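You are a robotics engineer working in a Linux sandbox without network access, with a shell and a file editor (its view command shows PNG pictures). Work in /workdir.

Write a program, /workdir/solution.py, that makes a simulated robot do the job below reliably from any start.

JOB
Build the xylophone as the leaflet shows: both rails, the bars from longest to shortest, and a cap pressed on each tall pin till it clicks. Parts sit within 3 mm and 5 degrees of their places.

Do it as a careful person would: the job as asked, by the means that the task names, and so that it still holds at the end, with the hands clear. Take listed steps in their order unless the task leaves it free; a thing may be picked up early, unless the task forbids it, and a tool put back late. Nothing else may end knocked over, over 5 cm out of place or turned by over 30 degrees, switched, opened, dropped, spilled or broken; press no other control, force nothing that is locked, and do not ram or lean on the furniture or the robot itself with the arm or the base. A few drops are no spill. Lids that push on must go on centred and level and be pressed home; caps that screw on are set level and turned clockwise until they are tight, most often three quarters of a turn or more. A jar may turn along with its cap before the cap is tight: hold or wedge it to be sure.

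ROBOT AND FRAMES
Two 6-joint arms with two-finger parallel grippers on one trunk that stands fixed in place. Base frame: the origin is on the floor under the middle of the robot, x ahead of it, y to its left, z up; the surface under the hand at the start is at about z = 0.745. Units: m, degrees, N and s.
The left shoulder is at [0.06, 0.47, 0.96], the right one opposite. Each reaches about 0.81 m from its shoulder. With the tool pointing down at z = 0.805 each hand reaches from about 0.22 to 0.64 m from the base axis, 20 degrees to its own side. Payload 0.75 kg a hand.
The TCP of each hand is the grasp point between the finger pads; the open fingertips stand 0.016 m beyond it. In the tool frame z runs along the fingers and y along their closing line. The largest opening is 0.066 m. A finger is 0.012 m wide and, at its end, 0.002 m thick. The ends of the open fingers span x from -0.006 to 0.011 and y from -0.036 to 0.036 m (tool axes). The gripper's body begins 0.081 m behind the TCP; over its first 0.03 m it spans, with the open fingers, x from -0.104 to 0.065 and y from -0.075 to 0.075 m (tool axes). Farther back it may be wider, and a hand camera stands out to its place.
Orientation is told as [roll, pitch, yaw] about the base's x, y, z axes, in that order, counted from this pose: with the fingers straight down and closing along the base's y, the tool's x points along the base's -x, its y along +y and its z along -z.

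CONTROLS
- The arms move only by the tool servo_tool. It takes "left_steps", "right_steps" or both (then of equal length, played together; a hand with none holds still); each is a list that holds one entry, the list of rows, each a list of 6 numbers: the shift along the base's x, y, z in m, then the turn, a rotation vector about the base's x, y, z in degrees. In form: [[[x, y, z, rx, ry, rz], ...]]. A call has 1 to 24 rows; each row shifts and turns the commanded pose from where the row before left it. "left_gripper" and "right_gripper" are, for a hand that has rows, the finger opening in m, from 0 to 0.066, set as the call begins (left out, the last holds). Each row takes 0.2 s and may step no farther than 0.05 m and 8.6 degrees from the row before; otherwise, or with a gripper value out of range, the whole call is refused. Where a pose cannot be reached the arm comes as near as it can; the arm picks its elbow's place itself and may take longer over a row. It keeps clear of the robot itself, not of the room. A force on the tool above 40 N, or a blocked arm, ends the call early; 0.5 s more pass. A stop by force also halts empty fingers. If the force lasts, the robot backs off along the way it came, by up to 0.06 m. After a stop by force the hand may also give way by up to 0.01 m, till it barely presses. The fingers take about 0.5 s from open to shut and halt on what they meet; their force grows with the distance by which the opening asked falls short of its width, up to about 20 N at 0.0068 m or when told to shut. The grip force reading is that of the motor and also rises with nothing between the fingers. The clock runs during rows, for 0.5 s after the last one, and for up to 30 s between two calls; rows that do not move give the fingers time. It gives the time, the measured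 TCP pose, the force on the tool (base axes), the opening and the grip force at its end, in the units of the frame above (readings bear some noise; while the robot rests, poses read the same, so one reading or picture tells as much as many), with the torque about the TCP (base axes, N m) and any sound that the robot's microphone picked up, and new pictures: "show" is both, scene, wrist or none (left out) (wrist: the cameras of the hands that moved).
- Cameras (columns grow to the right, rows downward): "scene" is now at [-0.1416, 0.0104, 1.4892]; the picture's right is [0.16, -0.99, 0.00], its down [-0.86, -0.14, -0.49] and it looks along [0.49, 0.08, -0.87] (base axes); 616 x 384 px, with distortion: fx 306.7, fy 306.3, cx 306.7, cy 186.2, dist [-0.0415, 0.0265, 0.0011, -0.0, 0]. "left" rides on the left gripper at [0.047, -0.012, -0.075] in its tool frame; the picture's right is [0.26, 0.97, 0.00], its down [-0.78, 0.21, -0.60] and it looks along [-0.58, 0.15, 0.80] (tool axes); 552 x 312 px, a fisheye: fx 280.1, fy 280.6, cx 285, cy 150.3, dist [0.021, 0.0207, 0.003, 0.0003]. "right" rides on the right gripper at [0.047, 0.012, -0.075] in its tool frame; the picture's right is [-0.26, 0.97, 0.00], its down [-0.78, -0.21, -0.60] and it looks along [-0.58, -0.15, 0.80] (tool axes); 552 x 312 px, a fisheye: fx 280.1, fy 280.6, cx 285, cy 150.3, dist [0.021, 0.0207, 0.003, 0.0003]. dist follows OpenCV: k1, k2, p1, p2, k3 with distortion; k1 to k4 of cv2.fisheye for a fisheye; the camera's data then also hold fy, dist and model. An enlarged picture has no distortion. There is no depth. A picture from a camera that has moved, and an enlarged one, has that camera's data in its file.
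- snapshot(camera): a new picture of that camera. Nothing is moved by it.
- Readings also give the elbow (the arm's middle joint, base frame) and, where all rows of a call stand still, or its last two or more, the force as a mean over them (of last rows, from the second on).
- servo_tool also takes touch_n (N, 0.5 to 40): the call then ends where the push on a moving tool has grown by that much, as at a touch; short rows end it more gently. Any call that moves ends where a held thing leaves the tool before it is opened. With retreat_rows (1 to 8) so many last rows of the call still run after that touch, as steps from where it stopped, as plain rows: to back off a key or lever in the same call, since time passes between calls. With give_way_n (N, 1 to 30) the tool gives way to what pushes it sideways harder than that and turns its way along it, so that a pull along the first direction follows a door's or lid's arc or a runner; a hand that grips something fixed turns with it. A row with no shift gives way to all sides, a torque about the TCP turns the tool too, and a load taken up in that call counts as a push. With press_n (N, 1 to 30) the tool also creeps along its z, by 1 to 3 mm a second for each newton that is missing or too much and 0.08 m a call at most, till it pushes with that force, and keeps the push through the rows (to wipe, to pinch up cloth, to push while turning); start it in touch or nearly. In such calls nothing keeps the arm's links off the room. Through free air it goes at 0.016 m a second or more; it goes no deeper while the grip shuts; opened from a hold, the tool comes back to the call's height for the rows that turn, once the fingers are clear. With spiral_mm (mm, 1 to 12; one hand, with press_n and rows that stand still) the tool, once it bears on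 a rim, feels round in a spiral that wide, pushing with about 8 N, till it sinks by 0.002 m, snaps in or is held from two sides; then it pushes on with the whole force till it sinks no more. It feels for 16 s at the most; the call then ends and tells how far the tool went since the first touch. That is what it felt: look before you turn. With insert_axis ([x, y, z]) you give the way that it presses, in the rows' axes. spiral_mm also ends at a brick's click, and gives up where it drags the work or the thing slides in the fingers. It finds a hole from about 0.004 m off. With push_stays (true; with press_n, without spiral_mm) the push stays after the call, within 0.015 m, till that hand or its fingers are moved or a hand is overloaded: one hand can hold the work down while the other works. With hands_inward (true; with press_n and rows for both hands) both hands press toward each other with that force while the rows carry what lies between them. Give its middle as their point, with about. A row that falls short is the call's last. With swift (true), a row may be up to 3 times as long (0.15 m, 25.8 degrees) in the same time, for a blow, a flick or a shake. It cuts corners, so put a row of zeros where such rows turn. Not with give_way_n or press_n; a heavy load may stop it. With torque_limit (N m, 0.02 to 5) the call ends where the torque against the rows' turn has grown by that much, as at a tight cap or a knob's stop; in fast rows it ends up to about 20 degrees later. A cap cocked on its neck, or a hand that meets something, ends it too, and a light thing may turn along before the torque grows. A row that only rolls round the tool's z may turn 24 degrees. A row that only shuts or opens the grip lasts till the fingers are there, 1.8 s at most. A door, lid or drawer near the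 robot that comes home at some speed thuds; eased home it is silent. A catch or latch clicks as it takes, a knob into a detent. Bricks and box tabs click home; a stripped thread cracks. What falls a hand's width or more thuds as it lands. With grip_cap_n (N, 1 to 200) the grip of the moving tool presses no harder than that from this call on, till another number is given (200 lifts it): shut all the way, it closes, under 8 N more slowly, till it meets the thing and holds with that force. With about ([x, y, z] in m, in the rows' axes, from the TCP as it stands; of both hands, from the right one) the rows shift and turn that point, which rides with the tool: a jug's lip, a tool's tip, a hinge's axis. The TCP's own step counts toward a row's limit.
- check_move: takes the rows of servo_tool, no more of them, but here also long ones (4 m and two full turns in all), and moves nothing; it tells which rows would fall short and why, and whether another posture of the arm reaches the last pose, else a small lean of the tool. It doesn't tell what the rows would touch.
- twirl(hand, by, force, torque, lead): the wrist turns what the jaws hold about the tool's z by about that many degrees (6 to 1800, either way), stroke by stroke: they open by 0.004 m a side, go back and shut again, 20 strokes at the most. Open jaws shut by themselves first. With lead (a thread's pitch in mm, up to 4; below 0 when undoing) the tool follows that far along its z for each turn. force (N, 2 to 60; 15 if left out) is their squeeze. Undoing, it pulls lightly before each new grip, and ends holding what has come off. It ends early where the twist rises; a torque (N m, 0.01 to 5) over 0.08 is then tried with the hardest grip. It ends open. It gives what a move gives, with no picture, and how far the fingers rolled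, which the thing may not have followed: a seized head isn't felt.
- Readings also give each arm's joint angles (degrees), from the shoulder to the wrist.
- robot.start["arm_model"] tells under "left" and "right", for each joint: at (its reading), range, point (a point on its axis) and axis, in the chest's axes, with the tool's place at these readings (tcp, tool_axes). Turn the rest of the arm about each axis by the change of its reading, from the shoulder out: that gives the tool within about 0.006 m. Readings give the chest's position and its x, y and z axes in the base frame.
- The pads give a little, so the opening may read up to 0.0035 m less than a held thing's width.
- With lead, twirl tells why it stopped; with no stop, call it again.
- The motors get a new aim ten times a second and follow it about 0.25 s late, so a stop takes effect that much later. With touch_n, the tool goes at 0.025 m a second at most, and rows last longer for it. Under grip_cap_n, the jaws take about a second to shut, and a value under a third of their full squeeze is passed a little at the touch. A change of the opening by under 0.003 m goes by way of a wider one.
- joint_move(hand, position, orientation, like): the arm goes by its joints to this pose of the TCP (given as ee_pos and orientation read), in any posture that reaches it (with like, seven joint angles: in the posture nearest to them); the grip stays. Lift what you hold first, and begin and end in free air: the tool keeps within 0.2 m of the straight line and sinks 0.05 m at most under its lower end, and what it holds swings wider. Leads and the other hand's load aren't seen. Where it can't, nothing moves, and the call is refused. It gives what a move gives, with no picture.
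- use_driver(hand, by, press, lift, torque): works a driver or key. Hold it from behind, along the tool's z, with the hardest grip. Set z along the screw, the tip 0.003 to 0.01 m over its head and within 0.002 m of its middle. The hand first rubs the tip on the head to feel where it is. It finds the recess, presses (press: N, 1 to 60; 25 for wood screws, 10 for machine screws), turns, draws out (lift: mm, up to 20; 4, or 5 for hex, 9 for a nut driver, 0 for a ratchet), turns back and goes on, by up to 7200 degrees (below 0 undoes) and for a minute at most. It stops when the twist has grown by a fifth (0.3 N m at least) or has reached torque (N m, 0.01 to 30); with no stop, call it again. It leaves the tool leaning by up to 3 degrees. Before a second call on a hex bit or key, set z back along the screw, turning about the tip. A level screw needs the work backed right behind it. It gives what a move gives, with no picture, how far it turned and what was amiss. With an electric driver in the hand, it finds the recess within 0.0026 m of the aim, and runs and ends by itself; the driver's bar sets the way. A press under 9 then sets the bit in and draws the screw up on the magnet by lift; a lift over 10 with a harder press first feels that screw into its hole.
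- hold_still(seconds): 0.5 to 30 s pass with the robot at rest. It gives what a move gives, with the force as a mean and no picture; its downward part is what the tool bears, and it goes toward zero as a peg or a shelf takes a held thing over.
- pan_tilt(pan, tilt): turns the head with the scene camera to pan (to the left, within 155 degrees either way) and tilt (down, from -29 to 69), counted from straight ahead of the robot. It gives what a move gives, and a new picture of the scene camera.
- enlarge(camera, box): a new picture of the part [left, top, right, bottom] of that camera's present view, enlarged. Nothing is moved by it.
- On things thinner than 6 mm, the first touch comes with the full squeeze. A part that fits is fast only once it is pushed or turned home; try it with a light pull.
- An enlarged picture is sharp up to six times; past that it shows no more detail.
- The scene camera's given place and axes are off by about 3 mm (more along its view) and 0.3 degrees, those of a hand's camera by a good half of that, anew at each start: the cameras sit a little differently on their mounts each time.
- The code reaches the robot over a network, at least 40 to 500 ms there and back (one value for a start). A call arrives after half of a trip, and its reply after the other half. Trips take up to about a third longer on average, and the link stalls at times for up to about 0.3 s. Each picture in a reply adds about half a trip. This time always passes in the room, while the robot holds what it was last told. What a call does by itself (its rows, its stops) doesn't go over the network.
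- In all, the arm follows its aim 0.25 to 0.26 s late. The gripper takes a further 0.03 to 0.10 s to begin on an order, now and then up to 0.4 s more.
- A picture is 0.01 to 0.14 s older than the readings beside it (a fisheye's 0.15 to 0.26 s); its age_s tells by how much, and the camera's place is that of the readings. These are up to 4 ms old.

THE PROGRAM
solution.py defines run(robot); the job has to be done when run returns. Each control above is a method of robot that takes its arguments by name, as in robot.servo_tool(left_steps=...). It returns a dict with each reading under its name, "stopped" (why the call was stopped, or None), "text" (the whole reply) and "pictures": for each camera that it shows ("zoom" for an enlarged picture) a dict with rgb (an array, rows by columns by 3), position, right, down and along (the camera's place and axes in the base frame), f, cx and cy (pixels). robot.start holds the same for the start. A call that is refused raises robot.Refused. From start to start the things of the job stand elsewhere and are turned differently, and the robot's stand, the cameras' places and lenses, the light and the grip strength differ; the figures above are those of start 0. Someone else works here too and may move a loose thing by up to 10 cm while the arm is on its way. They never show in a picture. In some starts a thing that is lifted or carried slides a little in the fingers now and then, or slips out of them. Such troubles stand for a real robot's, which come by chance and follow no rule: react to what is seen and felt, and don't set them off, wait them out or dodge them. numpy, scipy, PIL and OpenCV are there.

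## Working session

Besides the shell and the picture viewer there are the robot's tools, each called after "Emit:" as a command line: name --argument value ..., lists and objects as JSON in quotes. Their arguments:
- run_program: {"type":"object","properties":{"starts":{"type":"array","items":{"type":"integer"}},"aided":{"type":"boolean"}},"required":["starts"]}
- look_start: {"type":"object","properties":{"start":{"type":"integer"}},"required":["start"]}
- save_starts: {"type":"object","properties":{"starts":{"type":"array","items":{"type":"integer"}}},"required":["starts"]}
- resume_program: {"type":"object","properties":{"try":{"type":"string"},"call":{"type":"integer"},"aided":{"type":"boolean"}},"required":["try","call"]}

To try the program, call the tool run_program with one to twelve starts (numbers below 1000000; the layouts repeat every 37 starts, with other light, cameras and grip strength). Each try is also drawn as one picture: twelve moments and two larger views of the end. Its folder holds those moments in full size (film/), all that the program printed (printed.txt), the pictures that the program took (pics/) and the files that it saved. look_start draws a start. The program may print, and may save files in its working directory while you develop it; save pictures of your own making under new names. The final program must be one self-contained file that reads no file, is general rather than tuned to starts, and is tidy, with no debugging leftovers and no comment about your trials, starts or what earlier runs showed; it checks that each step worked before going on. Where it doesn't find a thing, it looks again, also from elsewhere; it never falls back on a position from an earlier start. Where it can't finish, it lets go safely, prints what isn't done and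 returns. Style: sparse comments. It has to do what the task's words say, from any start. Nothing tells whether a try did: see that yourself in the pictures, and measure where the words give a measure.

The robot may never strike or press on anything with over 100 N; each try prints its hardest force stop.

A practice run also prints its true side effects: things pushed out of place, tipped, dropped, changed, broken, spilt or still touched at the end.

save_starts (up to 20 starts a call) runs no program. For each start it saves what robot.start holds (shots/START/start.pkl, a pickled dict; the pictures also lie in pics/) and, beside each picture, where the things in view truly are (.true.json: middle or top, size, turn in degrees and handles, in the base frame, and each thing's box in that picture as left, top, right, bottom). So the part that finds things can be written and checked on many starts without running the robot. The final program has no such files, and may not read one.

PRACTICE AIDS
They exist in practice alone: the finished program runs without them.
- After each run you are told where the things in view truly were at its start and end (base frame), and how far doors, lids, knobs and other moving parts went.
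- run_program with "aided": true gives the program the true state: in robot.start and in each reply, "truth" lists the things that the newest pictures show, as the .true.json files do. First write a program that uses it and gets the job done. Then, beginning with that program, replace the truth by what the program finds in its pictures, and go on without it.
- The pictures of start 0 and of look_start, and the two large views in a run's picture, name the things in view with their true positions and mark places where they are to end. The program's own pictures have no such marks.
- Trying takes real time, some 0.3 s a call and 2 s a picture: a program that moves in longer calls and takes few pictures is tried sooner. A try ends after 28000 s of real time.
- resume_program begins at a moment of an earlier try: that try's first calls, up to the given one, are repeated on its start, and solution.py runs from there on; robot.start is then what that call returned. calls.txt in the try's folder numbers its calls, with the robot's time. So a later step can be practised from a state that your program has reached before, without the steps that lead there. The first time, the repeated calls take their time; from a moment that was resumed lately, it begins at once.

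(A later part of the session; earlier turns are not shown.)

```bash
cd /workdir && ls -la src exp && cat mk.sh && wc -l src/*
```

```text
exp:
total 136
drwxr-xr-x 2 agent agent  4096 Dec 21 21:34 .
drwxr-xr-x 9 agent agent  4096 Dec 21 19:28 ..
-rw-r--r-- 1 agent agent  1349 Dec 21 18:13 cal1.py
-rw-r--r-- 1 agent agent  3879 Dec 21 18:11 cal2.py
-rw-r--r-- 1 agent agent  2061 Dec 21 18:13 cal3.py
-rw-r--r-- 1 agent agent   696 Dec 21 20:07 caps.py
-rw-r--r-- 1 agent agent   966 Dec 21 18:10 dev.py
-rw-r--r-- 1 agent agent   372 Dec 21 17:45 e1.py
-rw-r--r-- 1 agent agent  1016 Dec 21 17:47 e2.py
-rw-r--r-- 1 agent agent   887 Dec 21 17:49 e3.py
-rw-r--r-- 1 agent agent  1088 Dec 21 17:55 e4.py
-rw-r--r-- 1 agent agent  1626 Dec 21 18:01 e5.py
-rw-r--r-- 1 agent agent  1562 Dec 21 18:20 e6.py
-rw-r--r-- 1 agent agent  1573 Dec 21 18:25 e7.py
-rw-r--r-- 1 agent agent   707 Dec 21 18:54 e8.py
-rw-r--r-- 1 agent agent  1302 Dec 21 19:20 e9.py
-rw-r--r-- 1 agent agent  1091 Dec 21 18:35 fing.py
-rw-r--r-- 1 agent agent  2770 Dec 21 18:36 fing2.py
-rw-r--r-- 1 agent agent 10002 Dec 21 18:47 job0.py
-rw-r--r-- 1 agent agent  4059 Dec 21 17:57 lib0.py
-rw-r--r-- 1 agent agent  2034 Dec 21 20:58 map1.py
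-rw-r--r-- 1 agent agent  1119 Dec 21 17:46 ortho.py
-rw-r--r-- 1 agent agent   768 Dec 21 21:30 pano.py
-rw-r--r-- 1 agent agent  1120 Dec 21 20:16 pl.py
-rw-r--r-- 1 agent agent  1290 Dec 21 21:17 rep1.py
-rw-r--r-- 1 agent agent   613 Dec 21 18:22 s6.py
-rw-r--r-- 1 agent agent   519 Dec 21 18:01 show.py
-rw-r--r-- 1 agent agent  1838 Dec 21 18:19 stiff.py
-rw-r--r-- 1 agent agent  1502 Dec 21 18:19 stiff2.py
-rw-r--r-- 1 agent agent  1501 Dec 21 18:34 stiff3.py
-rw-r--r-- 1 agent agent  2190 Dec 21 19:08 sv.py
-rw-r--r-- 1 agent agent  1144 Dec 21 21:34 sv2.py

src:
total 112
drwxr-xr-x 2 agent agent  4096 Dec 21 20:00 .
drwxr-xr-x 9 agent agent  4096 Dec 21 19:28 ..
-rw-r--r-- 1 agent agent  1832 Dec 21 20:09 a_geom.py
-rw-r--r-- 1 agent agent  3506 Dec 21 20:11 b_parts.py
-rw-r--r-- 1 agent agent 10691 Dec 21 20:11 c_vision.py
-rw-r--r-- 1 agent agent 10374 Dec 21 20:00 d_arm.py
-rw-r--r-- 1 agent agent  5818 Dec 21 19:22 e_world.py
-rw-r--r-- 1 agent agent 17321 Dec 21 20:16 f_survey.py
-rw-r--r-- 1 agent agent 12049 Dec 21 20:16 g_plan.py
-rw-r--r-- 1 agent agent 25176 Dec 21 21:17 h_job.py
-rw-r--r-- 1 agent agent  3776 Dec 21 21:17 z_debug.py
#!/bin/bash
# mk.sh [python lines appended]  -> debug build ; mk.sh final -> clean build
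cd /workdir
if [ "$1" = final ]; then cat src/[a-y]_*.py | grep -v '#DBG$' > solution.py; else cat src/[a-z]_*.py > solution.py; for l in "$@"; do echo "$l" >> solution.py; done; fi
python3 -m py_compile solution.py && wc -l solution.py
   89 src/a_geom.py
   95 src/b_parts.py
  229 src/c_vision.py
  209 src/d_arm.py
  140 src/e_world.py
  325 src/f_survey.py
  229 src/g_plan.py
  512 src/h_job.py
   67 src/z_debug.py
 1895 total
```

```bash
cd /workdir && cat src/a_geom.py src/b_parts.py src/c_vision.py
```

```text
"""Builds the xylophone kit: two rails, eight bars and eight caps."""
from itertools import product

import numpy as np
import cv2
from scipy.optimize import linear_sum_assignment, linprog
from scipy.spatial.transform import Rotation

DEG = np.pi / 180
MM = 1e-3
EX, EY, EZ = np.eye(3)


class Trouble(Exception):
    """A step did not work."""


# ---------------------------------------------------------------- poses

def unit(v):
    return np.asarray(v, float) / (np.linalg.norm(v) + 1e-12)


def rot(w):
    return cv2.Rodrigues(np.asarray(w, float))[0]


def rotvec(R):
    return Rotation.from_matrix(R).as_rotvec()


def swing(a, b):
    """The least turn that takes the direction a to b."""
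    axis = np.cross(a, b)
    if np.linalg.norm(axis) < 1e-6:
        axis = np.cross(a, EX if abs(a[0]) < 0.9 else EY)
    return rot(unit(axis) * np.arctan2(np.linalg.norm(np.cross(a, b)), a @ b))


def pose(p=(0, 0, 0), R=None):
    T = np.eye(4)
    T[:3, 3] = p
    if R is not None:
        T[:3, :3] = R
    return T


def inv(T):
    return pose(-T[:3, :3].T @ T[:3, 3], T[:3, :3].T)


def apply(T, P):
    return np.asarray(P, float) @ T[:3, :3].T + T[:3, 3]


def spread(poses, P):
    """The points P under each of a stack of poses."""
    return P @ np.swapaxes(poses[:, :3, :3], 1, 2) + poses[:, None, :3, 3]


def nudge(T, d):
    """T shifted by d[:3] and turned by d[3:], both in its own axes."""
    return T @ pose(d[:3], rot(d[3:]))


def offset(A, B):
    D = inv(A) @ B
    return np.r_[D[:3, 3], rotvec(D[:3, :3])]


def shifted(T, d):
    return pose(d) @ T


def turned(T, w, about):
    R = rot(w)
    return pose(about - R @ about, R) @ T


def flat(p, yaw):
    return pose(p, rot(EZ * yaw))


def heading(v):
    return np.arctan2(v[1], v[0])


def wrap(a):
    return (a + np.pi) % (2 * np.pi) - np.pi


# ---------------------------------------------------------------- the kit

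PITCH = 42.05 * MM
PIN_U = (np.arange(8) - 3.5) * PITCH
HOLE_U = 3 * PITCH
RAIL_L, RAIL_W, RAIL_H = 331.6 * MM, 18 * MM, 18 * MM
PAD_TOP = 20 * MM
WOODS = ("maple", "walnut")
PIN_TOP = {"maple": 31 * MM, "walnut": 40 * MM}
BASE_H, DOWEL_TOP = 18 * MM, 32 * MM
BAR_L = (176 - 7.4 * np.arange(8)) * MM
BAR_W, BAR_H = 26 * MM, 12 * MM
BAR_HOLE = 0.277 * BAR_L
CAP_R, CAP_H = 7 * MM, 13.5 * MM
SLANT = np.arctan2(BAR_HOLE[0] - BAR_HOLE[7], 7 * 42 * MM)


def ring(x, y, z, r, n=16):
    a = np.arange(n) * 2 * np.pi / n
    return np.c_[x + r * np.cos(a), y + r * np.sin(a), np.full(n, z)]


def block(x, y, z0, z1, lx, ly, cuts=2):
    return np.array([[x + a * lx, y + b * ly, z] for a in np.linspace(-0.5, 0.5, cuts)
                     for b in (-0.5, 0.5) for z in (z0, z1)])


def peg(x, y, z0, z1, r, dome):
    return np.vstack([ring(x, y, z0, r), ring(x, y, z1 - dome, r),
                      ring(x, y, z1 - 0.3 * dome, r - 0.3 * dome), ring(x, y, z1, max(r - dome, 0.1 * r))])


def moved(T, shapes):
    return [(kind, apply(T, V)) for kind, V in shapes]


def rail_place(name):
    """A rail's pose on the base (base axes: x to the far side, y to the wide end)."""
    side = 1 if name == "maple" else -1
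    return flat([side * BAR_HOLE.mean(), 0, BASE_H], np.pi / 2 - side * SLANT)


def bar_place(i):
    return pose([0, (3.5 - i) * 42 * MM, BASE_H + PAD_TOP])


def cap_place(i):
    return pose(apply(rail_place("walnut"), [PIN_U[7 - i], 0, PAD_TOP + BAR_H]))


def pin_tip():
    return peg(0, 0, 0, PIN_TOP["walnut"] - PAD_TOP - BAR_H - 0.7 * MM, 2.2 * MM, 1.2 * MM)


def dowel(name, end):
    return apply(rail_place(name), [end * HOLE_U, 0, 0])


def base_outline():
    corners = [(sx * w, sy * 168.8 * MM) for sx in (-1, 1) for sy, w in ((1, 61.9 * MM), (-1, 44.1 * MM))]
    rim = cv2.convexHull(np.vstack([ring(x, y, 0, 10.7 * MM, 32)[:, :2] for x, y in corners]).astype(np.float32))[:, 0]
    mids = [a + (b - a) * t for a, b in zip(rim, np.roll(rim, 1, 0)) if np.linalg.norm(a - b) > 0.05
            for t in np.linspace(0.1, 0.9, 9)]
    rim = np.vstack([rim, mids])
    return np.vstack([np.c_[rim, np.full(len(rim), z)] for z in (1.2 * MM, BASE_H - 0.2 * MM)])


def base_shapes(bare=WOODS):
    pegs = [("dowel", peg(*dowel(n, e), DOWEL_TOP, 4.1 * MM, 1.8 * MM)) for n in bare for e in (-1, 1)]
    return [("wood", base_outline())] + pegs


def felt_shapes(size):
    t = np.linspace(-0.5, 0.5, 31)[:, None]
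    sides = [np.c_[t, 0 * t + e] for e in (-0.5, 0.5)] + [np.c_[0 * t + e, t] for e in (-0.5, 0.5)]
    return [("felt", np.pad(np.vstack(sides) * size, ((0, 0), (0, 1))))]


def rail_shapes(name):
    out = [(name, block(0, 0, 0, RAIL_H, RAIL_L, RAIL_W, 12))]
    out += [("hole", ring(e * HOLE_U, 0, RAIL_H, 4.5 * MM)) for e in (-1, 1)]
    out += [("green", block(u, 0, RAIL_H, PAD_TOP - 0.4 * MM, 21.8 * MM, 13.5 * MM)) for u in PIN_U]
    return out + [("brass", peg(u, 0, PAD_TOP, PIN_TOP[name] - 0.7 * MM, 2.2 * MM, 1.2 * MM)) for u in PIN_U]


def bar_shapes(i):
    holes = [("hole", ring(e * BAR_HOLE[i], 0, BAR_H - 0.2 * MM, 3.5 * MM)) for e in (-1, 1)]
    return [("red", block(0, 0, 0, BAR_H - 0.25 * MM, BAR_L[i] - 0.4 * MM, BAR_W - 0.5 * MM, 8))] + holes


def cap_shapes():
    profile = np.array([(0, 6.85), (0.4, 7.05), (7.8, 7.05), (10.3, 6.8), (12, 5.6), (13.1, 4.3), (13.5, 2.5)]) * MM
    return [("black", np.vstack([ring(0, 0, z, r, 24) for z, r in profile]))]


# ---------------------------------------------------------------- vision

class View:
    """An enlarged (pinhole) picture and the pose of its camera."""

    def __init__(self, pic):
        self.rgb = np.asarray(pic["rgb"])[..., :3]
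        self.f, self.c = float(pic["f"]), np.array([pic["cx"], pic["cy"]], float)
        u, _, vt = np.linalg.svd(np.array([pic["right"], pic["down"], pic["along"]], float).T)
        self.told = pose(pic["position"], u @ vt)
        self.T = self.told
        self.h, self.w = self.rgb.shape[:2]
        self.img = cv2.GaussianBlur(self.rgb.astype(np.float32), (0, 0), 0.7)
        self.hidden = np.zeros((self.h, self.w), np.uint8)

    def pixels(self, P):
        return P[..., :2] / np.maximum(P[..., 2:], 1e-4) * self.f + self.c

    def project(self, P):
        return self.pixels(apply(inv(self.T), P))

    def ray(self, uv):
        uv = np.asarray(uv, float)
        return np.concatenate([(uv - self.c) / self.f, np.ones(uv.shape[:-1] + (1,))], -1) @ self.T[:3, :3].T

    def on_plane(self, uv, z):
        d = self.ray(uv)
        return self.T[:3, 3] + d * (z - self.T[2, 3]) / d[..., 2:]

    def inside(self, uv, margin=0):
        return np.all((uv >= margin) & (uv <= np.array([self.w, self.h]) - 1 - margin), -1)

    def sample(self, img, uv, how=cv2.INTER_LINEAR):
        uv = np.asarray(uv, np.float32)
        return cv2.remap(img, uv[..., 0], uv[..., 1], how, borderMode=cv2.BORDER_REPLICATE)

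    def paint(self, mask, V, value=1):
        """Fills the outline of a convex body given in the camera's axes."""
        V = V[V[:, 2] > 0.004]
        if len(V) > 2:
            hull = cv2.convexHull(np.clip(self.pixels(V), -2e4, 2e4).astype(np.float32))
            cv2.fillConvexPoly(mask, np.round(hull * 8).astype(np.int32), value, shift=3)
        return mask


def tints(c):
    """Red-green balance, warmth and log brightness of colours."""
    s = c.sum(-1) + 12
    return (c[..., 0] - c[..., 1]) / s, (c[..., 0] - c[..., 2]) / s, np.log(s)


def ramp(x, lo, hi):
    return np.clip((x - lo) / (hi - lo), 0, 1)


def edge_score(kind, a, b):
    """How well colours a (inside) and b (outside) fit the outline of that kind of thing."""
    (rg, warm, lum), (rg2, warm2, lum2) = tints(a), tints(b)
    if kind == "red":
        return ramp(rg, 0.12, 0.2) * ramp(rg - rg2, 0.03, 0.3) * ramp(rg2, 0.3, 0.2)
    if kind == "green":
        return ramp(-rg, 0.07, 0.14) * ramp(rg2 - rg, 0.04, 0.3)
    if kind == "hole":
        return ramp(lum2 - lum, 0.1, 0.8) * ramp(rg2, -0.02, 0.02)
    if kind == "black":
        return ramp(lum2 - lum, 0.1, 0.9) * ramp(np.abs(rg), 0.14, 0.08)
    if kind == "brass":
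        return ramp(warm, 0.14, 0.25) * ramp(np.maximum(warm - warm2, rg2 - rg), 0.03, 0.35) * ramp(rg, 0.26, 0.2)
    if kind == "felt":
        return ramp(warm2 - warm, 0.02, 0.08) * ramp(lum2 - lum, 0.05, 0.3) * ramp(np.abs(rg + 0.025), 0.06, 0.04) * ramp(rg2, 0.14, 0.1)
    if kind == "dowel":
        return ramp(rg - rg2, 0.008, 0.06) * ramp(warm2, 0.02, 0.06)
    if kind == "walnut":
        return ramp(rg, 0.03, 0.07) * ramp(rg, 0.26, 0.2) * np.maximum(ramp(lum2 - lum, 0.1, 0.9), ramp(rg - rg2, 0.04, 0.16))
    return ramp(warm, 0.04, 0.08) * ramp(warm - warm2, 0.03, 0.16) * ramp(rg, 0.16, 0.12)


def outline(view, C, shapes, cover=(), step=5.0):
    """Points on the visible outlines of shapes posed at C in the camera: (kind, points, normals, width)."""
    out = []
    blocked = view.hidden.copy()
    for V in cover:
        view.paint(blocked, V)
    layer = np.zeros_like(blocked)
    seen = []
    for k, (kind, V) in enumerate(shapes):
        P = apply(C, V)
        front = P[:, 2] > 0.012
        if front.sum() < 3:
            continue
        uv = view.pixels(P[front])
        if (uv.max(0) < 0).any() or (uv.min(0) > [view.w, view.h]).any():
            continue
        seen.append((k, kind, V[front], P[front], uv))
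        view.paint(layer, P, k + 1)
    for k, kind, V, P, uv in (entry for entry in seen if entry[1]):
        i = cv2.convexHull(uv.astype(np.float32), returnPoints=False)[:, 0]
        j = np.roll(i, -1)
        d = uv[j] - uv[i]
        length = np.linalg.norm(d, axis=1) + 1e-9
        run = np.r_[0, np.cumsum(length)]
        width = 4 * cv2.contourArea(uv[i].astype(np.float32)) / run[-1]
        s = np.arange(0.5, min(run[-1], 4e4), min(step, run[-1] / 12) * (2 if width > 60 and run[-1] > 500 else 1))
        e = np.clip(np.searchsorted(run, s) - 1, 0, len(i) - 1)
        t = (s - run[e]) / length[e]
        za, zb = P[i[e], 2], P[j[e], 2]
        t = (t * za / (t * za + (1 - t) * zb))[:, None]
        X = V[i[e]] * (1 - t) + V[j[e]] * t
        at = view.pixels(apply(C, X))
        n = d[e, ::-1] * [1, -1] / length[e, None]
        n *= np.sign(((at - uv[i].mean(0)) * n).sum(1))[:, None]
        ok = view.inside(at, 3)
        for side in (-1.5, 1.5):
            x, y = np.clip(np.round(at + side * n), 0, [view.w - 1, view.h - 1]).astype(int).T
            ok &= (blocked[y, x] == 0) & ((layer[y, x] <= k + 1) | (side > 0))
        if ok.any():
            out.append((kind, X[ok], n[ok], width))
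    return out


def find_edges(view, C, lines, reach):
    """Looks along each normal for the edge; gives points, normals, pixels, weights and kinds."""
    found = []
    for kind in {line[0] for line in lines}:
        X, n = (np.vstack([line[k] for line in lines if line[0] == kind]) for k in (1, 2))
        at = view.pixels(apply(C, X))
        r = int(np.ceil(reach))
        s = np.arange(-r - 3, r + 4)
        colours = view.sample(view.img, at[:, None] + s[:, None] * n[:, None])
        score = edge_score(kind, colours[:, 1:-5], colours[:, 5:-1])
        jump = np.linalg.norm(colours[:, 2:-4] - colours[:, 4:-2], axis=2)
        score = score * (0.6 + 0.4 * jump / (jump.max(1, keepdims=True) + 1e-6))
        best = (score * (1 - 0.4 * (s[3:-3] / (r + 1)) ** 2)).argmax(1)
        rows = np.arange(len(X))
        near = colours[rows[:, None], best[:, None] + np.arange(7)]
        span = near[:, 0] - near[:, -1]
        part = ((near - near[:, -1:]) * span[:, None]).sum(2) / ((span ** 2).sum(1, keepdims=True) + 1e-6)
        fine = np.clip(np.clip(part, 0, 1).sum(1) - 3.5, -1.5, 1.5)
        uv = at + (s[3:-3][best] + fine)[:, None] * n
        x, y = np.clip(np.round(uv), 0, [view.w - 1, view.h - 1]).astype(int).T
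        weight = ramp(score[rows, best], 0.08, 0.4) * (view.hidden[y, x] == 0) * view.inside(uv, 2)
        found.append((X, n, uv, weight, np.full(len(X), kind)))
    return [np.concatenate(column) for column in zip(*found)]


class Fit:
    def __init__(self, C, info, share, count, rms):
        self.C, self.info, self.share, self.count, self.rms = C, info, share, count, rms
        self.T, self.doubt, self.kinds = None, 0.0, {}

    def good(self, share=0.5, count=25):
        return self.share >= share and self.count >= count

    def worth(self):
        return self.share * (1 - 0.25 * min(self.rms, 1.3) ** 2) - self.doubt


def fit_pose(view, C, shapes, sigma, reach=(10, 5, 3, 2), cover=(), prior=None):
    """Pose in the camera that lays the shapes' outlines on the picture's edges, held to a prior by sigma."""
    prior = C if prior is None else prior
    hold = np.diag(1 / np.asarray(sigma, float) ** 2)
    result = Fit(C, np.zeros((6, 6)), 0.0, 0, 9.0)
    for r in reach:
        lines = outline(view, C, shapes, cover)
        if not lines:
            return result
        X, n, uv, weight, kinds = find_edges(view, C, lines, r)
        for scale in (max(0.5 * r, 0.8), max(0.3 * r, 0.7), max(0.2 * r, 0.6), max(0.2 * r, 0.6)):
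            P = apply(C, X)
            miss = ((view.pixels(P) - uv) * n).sum(1)
            g = np.c_[n, -(n * P[:, :2]).sum(1) / P[:, 2]] * (view.f / P[:, 2:]) @ C[:3, :3]
            J = np.c_[g, np.cross(X, g)]
            w = weight / (1 + (miss / scale) ** 2) ** 2 / 4.0
            info = J.T @ (J * w[:, None])
            C = nudge(C, -np.linalg.solve(info + hold, J.T @ (w * miss) + hold @ offset(prior, C)))
        hit = (np.abs(miss) < 1.3) & (weight > 0.2)
        result = Fit(C, info, hit.mean(), int(hit.sum()), float(np.sqrt(np.mean(miss[hit] ** 2))) if hit.any() else 9.0)
        result.kinds = {kind: hit[kinds == kind].mean() for kind in set(kinds)}
    return result


def locate(view, T, shapes, about, sigma, far, cover=()):
    """Fits shapes that lie within far (m) of the pose T; sigma holds for the point about, in their axes."""
    C = inv(view.T) @ T @ pose(about)
    first = np.clip(far * view.f / np.linalg.norm(C[:3, 3]), 4, 36)
    reach = np.geomspace(first, 2, int(2 * np.log(first)) + 1)
    fit = fit_pose(view, C, moved(pose(-np.asarray(about)), shapes), sigma, reach, cover)
    fit.T = view.T @ fit.C @ pose(-np.asarray(about))
    return fit


def colour_masks(img):
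    rg, warm, lum = tints(img)
    return {"red": ramp(rg, 0.17, 0.23), "green": ramp(-rg, 0.09, 0.15),
            "wood": ramp(warm, 0.05, 0.09) * ramp(rg, 0.17, 0.13)}


def aim(view, C, shapes, angle, spins=(0,), cover=()):
    """Coarse search: the turn of the camera, up to angle, that best lays the shapes on like colours."""
    k = 3
    size = (view.w // k, view.h // k)
    blocked = view.hidden.copy()
    for V in cover:
        view.paint(blocked, V)
    free = cv2.resize((blocked == 0).astype(np.float32), size, interpolation=cv2.INTER_AREA)
    masks = colour_masks(cv2.resize(view.img, size, interpolation=cv2.INTER_AREA))
    pad = int(np.tan(angle) * view.f / k) + 1
    best = (-np.inf, C)
    for spin in spins:
        D = pose(R=rot(EZ * spin)) @ C
        total = 0
        for kind, gain in (("red", 1.0), ("green", 2.0), ("wood", 0.25)):
            drawn = np.zeros((view.h, view.w), np.uint8)
            for other, V in shapes:
                view.paint(drawn, apply(D, V), int(other == kind or (kind == "wood" and other in ("maple", "walnut", "dowel"))))
            if drawn.any():
                drawn = cv2.resize(drawn.astype(np.float32), size, interpolation=cv2.INTER_AREA)
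                drawn = drawn - 0.8 * cv2.blur(drawn, (15, 15))
                seen = np.pad(((masks[kind] - 0.3) * free).astype(np.float32), pad)
                total = total + gain * cv2.matchTemplate(seen, drawn, cv2.TM_CCORR)
        if np.ndim(total):
            y, x = np.unravel_index(total.argmax(), total.shape)
            if total[y, x] > best[0]:
                middle = np.array([view.w, view.h]) / 2
                a, b = (unit(np.r_[(m - view.c) / view.f, 1]) for m in (middle, middle + k * (np.array([x, y]) - pad)))
                best = (total[y, x], pose(R=rot(np.cross(a, b))) @ D)
    return best[1]
```

```bash
cd /workdir && cat src/d_arm.py src/e_world.py
```

```text
# ---------------------------------------------------------------- the arms

BEND = np.arctan2(0.06, 0.3)
UPPER, FORE, HAND = np.hypot(0.06, 0.3), 0.3, 0.1997
LOW = np.array([-100, -60, 17, -160, 12, -174.5]) * DEG
HIGH = np.array([100, 70.3, 160, 160, 124, 174.5]) * DEG
SPARE = np.array([2, 0.8, 4, 3, 4, 2]) * DEG
BAND = np.array([0.25, 0.68, 0.38, 0.12, 0.15, 0.32]) * DEG
STIFF = np.array([100, 265, 227, 35, 40, 15.0])
PAD = np.array([3.7, 0, 11]) * MM
LENSES = {"wide": [30, 0, 522, 250], "middle": [90, 20, 462, 200], "close": [170, 50, 382, 170]}


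def chain(q):
    """Joint axes, points on them and the tool pose, all from the shoulder."""
    A = rot(EZ * q[0]) @ rot(EY * (q[1] + BEND))
    B = A @ rot(EY * (q[2] - BEND))
    C = B @ rot(EZ * q[3])
    R = C @ rot(EY * q[4]) @ rot(EZ * q[5])
    elbow = UPPER * A[:, 2]
    wrist = elbow + FORE * B[:, 2]
    return (np.array([EZ, A[:, 1], A[:, 1], B[:, 2], C[:, 1], R[:, 2]]),
            np.array([0 * EZ, 0 * EZ, elbow, wrist, wrist, wrist]), pose(wrist + HAND * R[:, 2], R))


def forward(q):
    return chain(q)[2]


def inverse(T):
    """Joint angles for a tool pose from the shoulder, or for a stack of them."""
    w = T[..., :3, 3] - HAND * T[..., :3, 2]
    x, y, z = np.moveaxis(w, -1, 0)
    e = np.arccos(np.clip(((w * w).sum(-1) - UPPER ** 2 - FORE ** 2) / (2 * UPPER * FORE), -1, 1))
    bearing = np.arctan2(y, x)
    slope = np.arctan2(np.hypot(x, y), z) - np.arctan2(FORE * np.sin(e), UPPER + FORE * np.cos(e))
    c, s, cb, sb = np.cos(slope + e), np.sin(slope + e), np.cos(bearing), np.sin(bearing)
    M = np.stack([cb * c, sb * c, -s, -sb, cb, 0 * c, cb * s, sb * s, c], -1).reshape(w.shape + (3,)) @ T[..., :3, :3]
    return np.stack([bearing, slope - BEND, e + BEND, np.arctan2(M[..., 1, 2], M[..., 0, 2]),
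                     np.arccos(np.clip(M[..., 2, 2], -1, 1)), np.arctan2(M[..., 2, 1], -M[..., 2, 0])], -1)


def lead_pose(q, lead):
    """The pose to command so that the soft joints come to rest at q."""
    axes, points, T = chain(q)
    upper, fore = points[2] / UPPER, axes[3]
    links = [0 * EZ, 0.9 * upper + 0.5 * fore + 0.1 * axes[5], 0.65 * fore + 0.2 * axes[5],
             0.7 * axes[5], 0.3 * axes[5], 0 * EZ]
    return forward(q + lead + (axes * np.cross(links, EZ)).sum(1) * DEG)


def finger_shapes(gap):
    blade = [(x, y, 15.8) for x in (-1.2, 8.5) for y in (-0.1, 2)]
    blade += [(21.7, 5.1, -45.4), (21.7, 26.3, -45.4), (-25.8, 6.7, -52.4), (-25.8, 22, -52.4)]
    knuckle = [(17.7 + 10.4 * np.cos(a), y, -50.8 + 10.4 * np.sin(a)) for a in np.arange(16) * np.pi / 8 for y in (5.3, 25)]
    root = [(x, y, z) for x, z in ((25, -58), (10, -43), (-25, -52), (8, -80), (-25, -80)) for y in (6, 26)]
    return [("black", (np.array(V) * MM + EY * gap / 2) * [1, side, 1]) for V in (blade, knuckle, root) for side in (1, -1)]


def finger_points(gap):
    t = np.array([0, 0.05, 0.1, 0.15, 0.2, 0.27, 0.35, 0.45, 0.6, 0.8, 1])[:, None, None]
    out = []
    for _, V in finger_shapes(gap)[:2]:
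        tip, root = V[[2, 3, 0, 1]], V[4:]
        tip, root = (np.vstack([W, (W[:2] + W[2:]) / 2]) for W in (tip, root))
        out.append((tip + t * (root - tip)).reshape(-1, 3))
    return np.vstack(out)


def lattice(*spans):
    axes = [np.linspace(a, b, int((b - a) / 14) + 2) for a, b in spans]
    return np.stack(np.meshgrid(*axes), -1).reshape(-1, 3) * MM


BODY = np.vstack([lattice((-24, 24), (-75, 75), (-95, -81)), lattice((28, 64), (-22, 22), (-92, -74)),
                  lattice((-102, -62), (-22, 22), (-108, -96)), lattice((-110, -100), (-22, 22), (-130, -114)),
                  lattice((-45, 35), (-40, 40), (-150, -140)), lattice((-35, 35), (-45, 45), (-215, -205))])


class Arm:
    """One arm. Poses are true ones: the readings are corrected by what its camera has seen."""

    def __init__(self, robot, name):
        self.robot, self.name = robot, name
        self.side = 1 if name == "left" else -1
        start = robot.start
        self.shoulder = np.array(start["chest position"]) + start["arm_model"][name]["point"][1]
        self.error = np.zeros(9)
        self.doubt = np.diag(np.r_[[1.3 * DEG] * 6, [4 * MM] * 3] ** 2)
        self.lead = np.zeros(6)
        self.read(start)
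        self.eye = inv(self.tool()) @ View(start["pictures"][name]).told
        self.swung = self.clicked = False
        self.part = self.held = self.width = None

    def read(self, reply):
        R = Rotation.from_euler("xyz", reply[self.name + "_orientation"], degrees=True).as_matrix() * [-1, 1, -1]
        self.q = inverse(pose(reply[self.name + "_ee_pos"] - self.shoulder, R))
        self.gap, self.force = reply[self.name + "_grip_width"], np.array(reply[self.name + "_wrist_force"])

    def tool(self, q=None):
        return pose(self.shoulder + self.error[6:]) @ forward((self.q if q is None else q) + self.error[:6])

    def joints(self, T):
        return inverse(shifted(T, -self.shoulder - self.error[6:])) - self.error[:6]

    def send(self, rows, **options):
        reply = self.robot.servo_tool(**{self.name + "_steps": [[[float(v) for v in row] for row in rows]]}, **options)
        self.read(reply)
        self.clicked |= any(word in str(reply.get("heard")) for word in ("snap", "click"))
        if reply["stopped"] or reply.get("heard") or "out of reach" in reply["text"]: say("   !!", reply["stopped"], reply.get("heard"), [l[:90] for l in reply["text"].splitlines() if "out of reach" in l])  #DBG
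        if self.part and self.gap < self.width - max(0.0035, 0.3 * self.width):
            self.part = None
            raise Trouble("the part slipped out of the fingers")
        return not reply["stopped"] and "out of reach" not in reply["text"]

    def drive(self, waypoints, gap=None, loaded=False, load=0.0):
        """Plays joint waypoints, each joint led by its friction; load adds to the last lead."""
        waypoints = [np.clip(q, LOW, HIGH) for q in waypoints]
        options = {} if gap is None else {self.name + "_gripper": float(gap)}
        while waypoints:
            start, turn, lead, rows = self.q, self.q, self.lead, []
            last = lead_pose(start, lead)
            while waypoints and len(rows) < 20:
                q = waypoints.pop(0)
                going = np.abs(q - turn) > 0.025 * DEG
                lead = np.where(going, BAND * np.sign(q - turn), np.clip(lead, -BAND, BAND))
                turn = np.where(going, q, turn)
                lead = lead + (0 if waypoints else load)
                T = lead_pose(q, lead)
                row = np.r_[T[:3, 3] - last[:3, 3], rotvec(T[:3, :3] @ last[:3, :3].T) / DEG]
                n = int(max(np.linalg.norm(row[:3]) / 0.049, np.linalg.norm(row[3:]) / 8.5)) + 1
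                rows, last = rows + [row / n] * n, T
            done = self.send(rows[:24], **options)
            self.swung = np.abs(rows[-1] / [MM, MM, MM, 0.3, 0.3, 0.3]).max() > 8
            lag = lead + q - self.q
            moved = (np.abs(self.q - start) > 0.2 * DEG) & (np.abs(q - start) > 0.2 * DEG)
            self.lead = lag if loaded else np.clip(np.where(moved, lead, lag), -BAND, BAND)
            if not done or len(rows) > 24:
                self.lead = np.clip(self.lead, -BAND, BAND)
                return False
        return True

    def line(self, T, step=0.015, **options):
        here = self.tool()
        w = rotvec(T[:3, :3] @ here[:3, :3].T)
        n = int(max(np.linalg.norm(T[:3, 3] - here[:3, 3]) / step, np.linalg.norm(w) / (4 * DEG))) + 1
        path = [pose(here[:3, 3] + t * (T[:3, 3] - here[:3, 3]), rot(t * w) @ here[:3, :3]) for t in np.arange(1, n + 1) / n]
        return self.drive([self.joints(P) for P in path], **options)

    def bearing(self, force):
        """The lead of the joints that makes the fingertips push down with that force."""
        axes, points, T = chain(self.q)
        return np.cross(axes, apply(T, PAD) - points) @ (-force * EZ) / STIFF

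    def miss(self, T, marks):
        """How far the marks (points in the tool's axes) are from where they would be at T."""
        return np.linalg.norm((apply(self.tool(), marks) - apply(T, marks)) * [1, 1, 0.5], axis=-1).max()

    def settle(self, T, marks=PAD, within=0.6 * MM, tries=5):
        for _ in range(tries):
            if self.miss(T, marks) < within:
                break
            self.line(T)
        return self.miss(T, marks)

    def grip(self, gap):
        self.drive([self.q] * 3, gap=gap)

    def picture(self, lens):
        if self.swung:
            self.drive([self.q])
        view = View(self.robot.enlarge(camera=self.name, box=LENSES[lens])["pictures"]["zoom"])
        view.q, view.T = self.q, self.tool() @ self.eye
        for _, V in finger_shapes(self.gap):
            view.paint(view.hidden, apply(inv(self.eye), V))
        view.hidden = cv2.dilate(view.hidden, np.ones((7, 7), np.uint8))
        return view

    def find_fingers(self, view):
        """Corrects the camera's place on the hand from the fingers' outline."""
        hidden, view.hidden = view.hidden, np.zeros_like(view.hidden)
        shapes = finger_shapes(self.gap)
        fit = fit_pose(view, inv(self.eye), shapes[:2], [3 * MM] * 3 + [0.1 * DEG] * 3, (16, 10, 6, 4, 3, 2),
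                       cover=[apply(inv(self.eye), V) for _, V in shapes[2:4]])
        view.hidden = hidden
        if fit.good(0.45):
            self.eye = inv(fit.C)
        return fit

    def learn(self, view, fit, T, sigma):
        """Updates the joints' errors from a thing that is known to lie at T within sigma."""
        axes, points, _ = chain(view.q + self.error[:6])
        seen = view.T @ fit.C
        levers = seen[:3, 3] - self.shoulder - points
        J = np.block([[np.cross(axes, levers).T, np.eye(3)], [axes.T, np.zeros((3, 3))]])
        J = np.kron(np.eye(2), seen[:3, :3].T) @ J
        noise = np.linalg.inv(fit.info + np.eye(6)) + np.diag(np.square(sigma) + np.r_[[0.7 * MM] * 3, [0.25 * DEG] * 3] ** 2)
        miss = offset(seen, T)
        S = np.linalg.inv(J @ self.doubt @ J.T + noise)
        if miss @ S @ miss > 35:
            return False
        gain = self.doubt @ J.T @ S
        self.error = self.error + gain @ miss
        self.doubt = self.doubt - gain @ J @ self.doubt + np.diag(np.r_[[0.03 * DEG] * 6, [0.2 * MM] * 3] ** 2)
        view.T = self.tool(view.q) @ self.eye
        return True


# ---------------------------------------------------------------- the table and what is on it

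TABLE, MAT = 0.745, 0.756
CELL, CORNER, CELLS = 2 * MM, np.array([-0.1, -0.9]), (550, 900)
DOWN = np.diag([-1.0, 1.0, -1.0])
HALF_TURN = pose(R=rot(EZ * np.pi))


class Part:
    """A piece of the kit: T is where it lies, on is its pose on the base once it is fitted."""

    def __init__(self, kind, name, shapes, size, T=None):
        self.kind, self.name, self.shapes, self.size = kind, name, shapes, np.array(size)
        self.T, self.on = T, None
        cuts = np.linspace(-0.5, 0.5, int(size[0] / 0.02) + 2) * size[0]
        self.solids = [block((a + b) / 2, 0, 0, size[2], b - a, size[1]) for a, b in zip(cuts, cuts[1:])]
        self.body = block(0, 0, 0, min(size[2], RAIL_H), size[0], size[1], 9)
        if kind in ("base", "cap"):
            self.solids = [V for _, V in shapes]
        self.solids += [V[::4] for colour, V in shapes if colour == "brass"]
        self.points = np.vstack(self.solids)

    def tilt(self):
        return np.arccos(np.clip(self.T[2, 2], -1, 1))

    def middle(self):
        return apply(self.T, EZ * self.size[2] / 2)


def new_cap(T):
    return Part("cap", "a cap", cap_shapes(), (2 * CAP_R, 2 * CAP_R, CAP_H), T)


def cells(P):
    return np.clip(np.round((P[..., :2] - CORNER) / CELL).astype(int), 0, np.array(CELLS) - 1)


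def disc(radius):
    k = 2 * int(round(radius / CELL)) + 1
    return cv2.getStructuringElement(cv2.MORPH_ELLIPSE, (k, k))


def raise_to(z, V):
    at = cells(V)
    low, high = at.min(0), at.max(0) + 1
    patch = z[low[0]:high[0], low[1]:high[1]]
    mask = cv2.fillConvexPoly(np.zeros(patch.shape, np.uint8), cv2.convexHull((at - low)[:, ::-1].astype(np.int32)), 1)
    np.maximum(patch, mask * V[:, 2].max(), out=patch, casting="unsafe")


def bare_floor():
    """Heights of the table and of the robot's own deck and feet."""
    z = np.full(CELLS, TABLE, np.float32)
    raise_to(z, block(0, 0, 0.83, 0.832, 0.37, 1.7))
    for y in (-0.47, 0.47):
        raise_to(z, ring(0.06, y, 0.93, 0.1))
    return z


class Ground:
    """A map of heights that tells how far points are above everything near them."""

    def __init__(self, floor, parts):
        self.z = floor.copy()
        for part in parts:
            for V in part.solids:
                raise_to(self.z, apply(part.T, V))
        self.grown = {}

    def height(self, P, near):
        k = int(round(near / CELL))
        if k not in self.grown:
            self.grown[k] = cv2.dilate(self.z, disc(near))
        at = cells(P)
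        return self.grown[k][at[..., 0], at[..., 1]]

    def room(self, P, near):
        return (P[..., 2] - self.height(P, near)).min(-1)


def lean_rotation(azimuth, lean):
    """The tool with its camera toward azimuth and its fingers leaning that way."""
    return rot(EZ * (azimuth + np.pi)) @ rot(EY * lean) @ DOWN


def sweep(arm, goal, pull):
    """Poses from the hand's to goal, round the shoulder, turning the way that the wrist allows."""
    ends = []
    for T in (arm.tool(), goal):
        w = T[:3, 3] - HAND * T[:3, 2] - arm.shoulder
        M = T[:3, :3] @ DOWN
        twist = np.arctan2(M[1, 0] - M[0, 1], M[0, 0] + M[1, 1])
        roll = arm.joints(T)[5]
        ends.append(np.r_[np.hypot(w[0], w[1]), heading(w), wrap(twist - heading(w) + roll) - roll, T[2, 3],
                          rotvec(rot(-EZ * twist) @ M)])
    a, b = ends
    d = b - a
    n = int(max(np.hypot(d[0], 0.6 * d[1]) / 0.012, abs(d[3]) / 0.012, (abs(d[1] + d[2]) + np.linalg.norm(d[4:])) / (3 * DEG))) + 1
    out = []
    for t in np.linspace(0, 1, n + 1):
        radius, bearing, spin, z, *tilt = a + t * d
        R = rot(EZ * (bearing + spin)) @ rot(tilt) @ DOWN
        radius -= pull * np.sin(np.pi * t)
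        p = arm.shoulder + radius * np.array([np.cos(bearing), np.sin(bearing), 0]) + HAND * R[:, 2]
        out.append(pose([p[0], p[1], z], R))
    return out


def route(arm, goal, ground):
    """Joint waypoints to goal: up as far as needed, across and down. None if there is no clear way."""
    points = np.vstack([BODY, finger_points(arm.gap)] + ([apply(arm.held, arm.part.points)] if arm.part else []))
    margin = 0.016 if arm.part else 0.022
    best = None
    for pull in (0, 0.04, -0.05, 0.09, -0.1, 0.15):
        across = sweep(arm, goal, pull)
        need = np.array([margin - ground.room(apply(T, points), 0.012) for T in across])
        z = np.array([T[2, 3] for T in across])
        rise = np.maximum(z, np.maximum.accumulate((z + need)[::-1])[::-1]) - z
        fall = np.maximum(z, np.maximum.accumulate(z + need)) - z
        lift = np.maximum(np.minimum(rise, fall), 0)
        lift = np.max([np.maximum(lift[k] - 0.006 * np.abs(np.arange(len(z)) - k).clip(3) + 0.018, 0) * (lift[k] > 0)
                       for k in range(len(z))], 0)
        path = [shifted(across[0], EZ * h) for h in np.arange(0, lift[0], 0.006)]
        path += [shifted(T, EZ * h) for T, h in zip(across, lift)]
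        path += [shifted(goal, EZ * h) for h in np.arange(0, lift[-1], 0.006)[::-1]]
        qs = arm.joints(np.array(path))
        low, high = np.minimum(LOW, qs[[0, -1]].min(0) - DEG), np.maximum(HIGH, qs[[0, -1]].max(0) + DEG / 2)
        cost = lift.max() + 0.2 * abs(pull)
        if np.all((qs > low) & (qs < high)) and np.abs(np.diff(qs, axis=0)).max() < 20 * DEG and (best is None or cost < best[0]):
            best = (cost, qs)
            if cost < 0.07:
                break
    if best is None:
        return None
    qs, pace = best[1], 2.4 if arm.part else 3.0
    last = len(qs) - 1
    marks = np.unique(np.clip(np.r_[np.arange(1, last - 1.5, pace), last - 1.5, last - 0.4, last], 0, last))
    return [qs[int(m)] + (m - int(m)) * (qs[min(int(m) + 1, last)] - qs[int(m)]) for m in marks]
```

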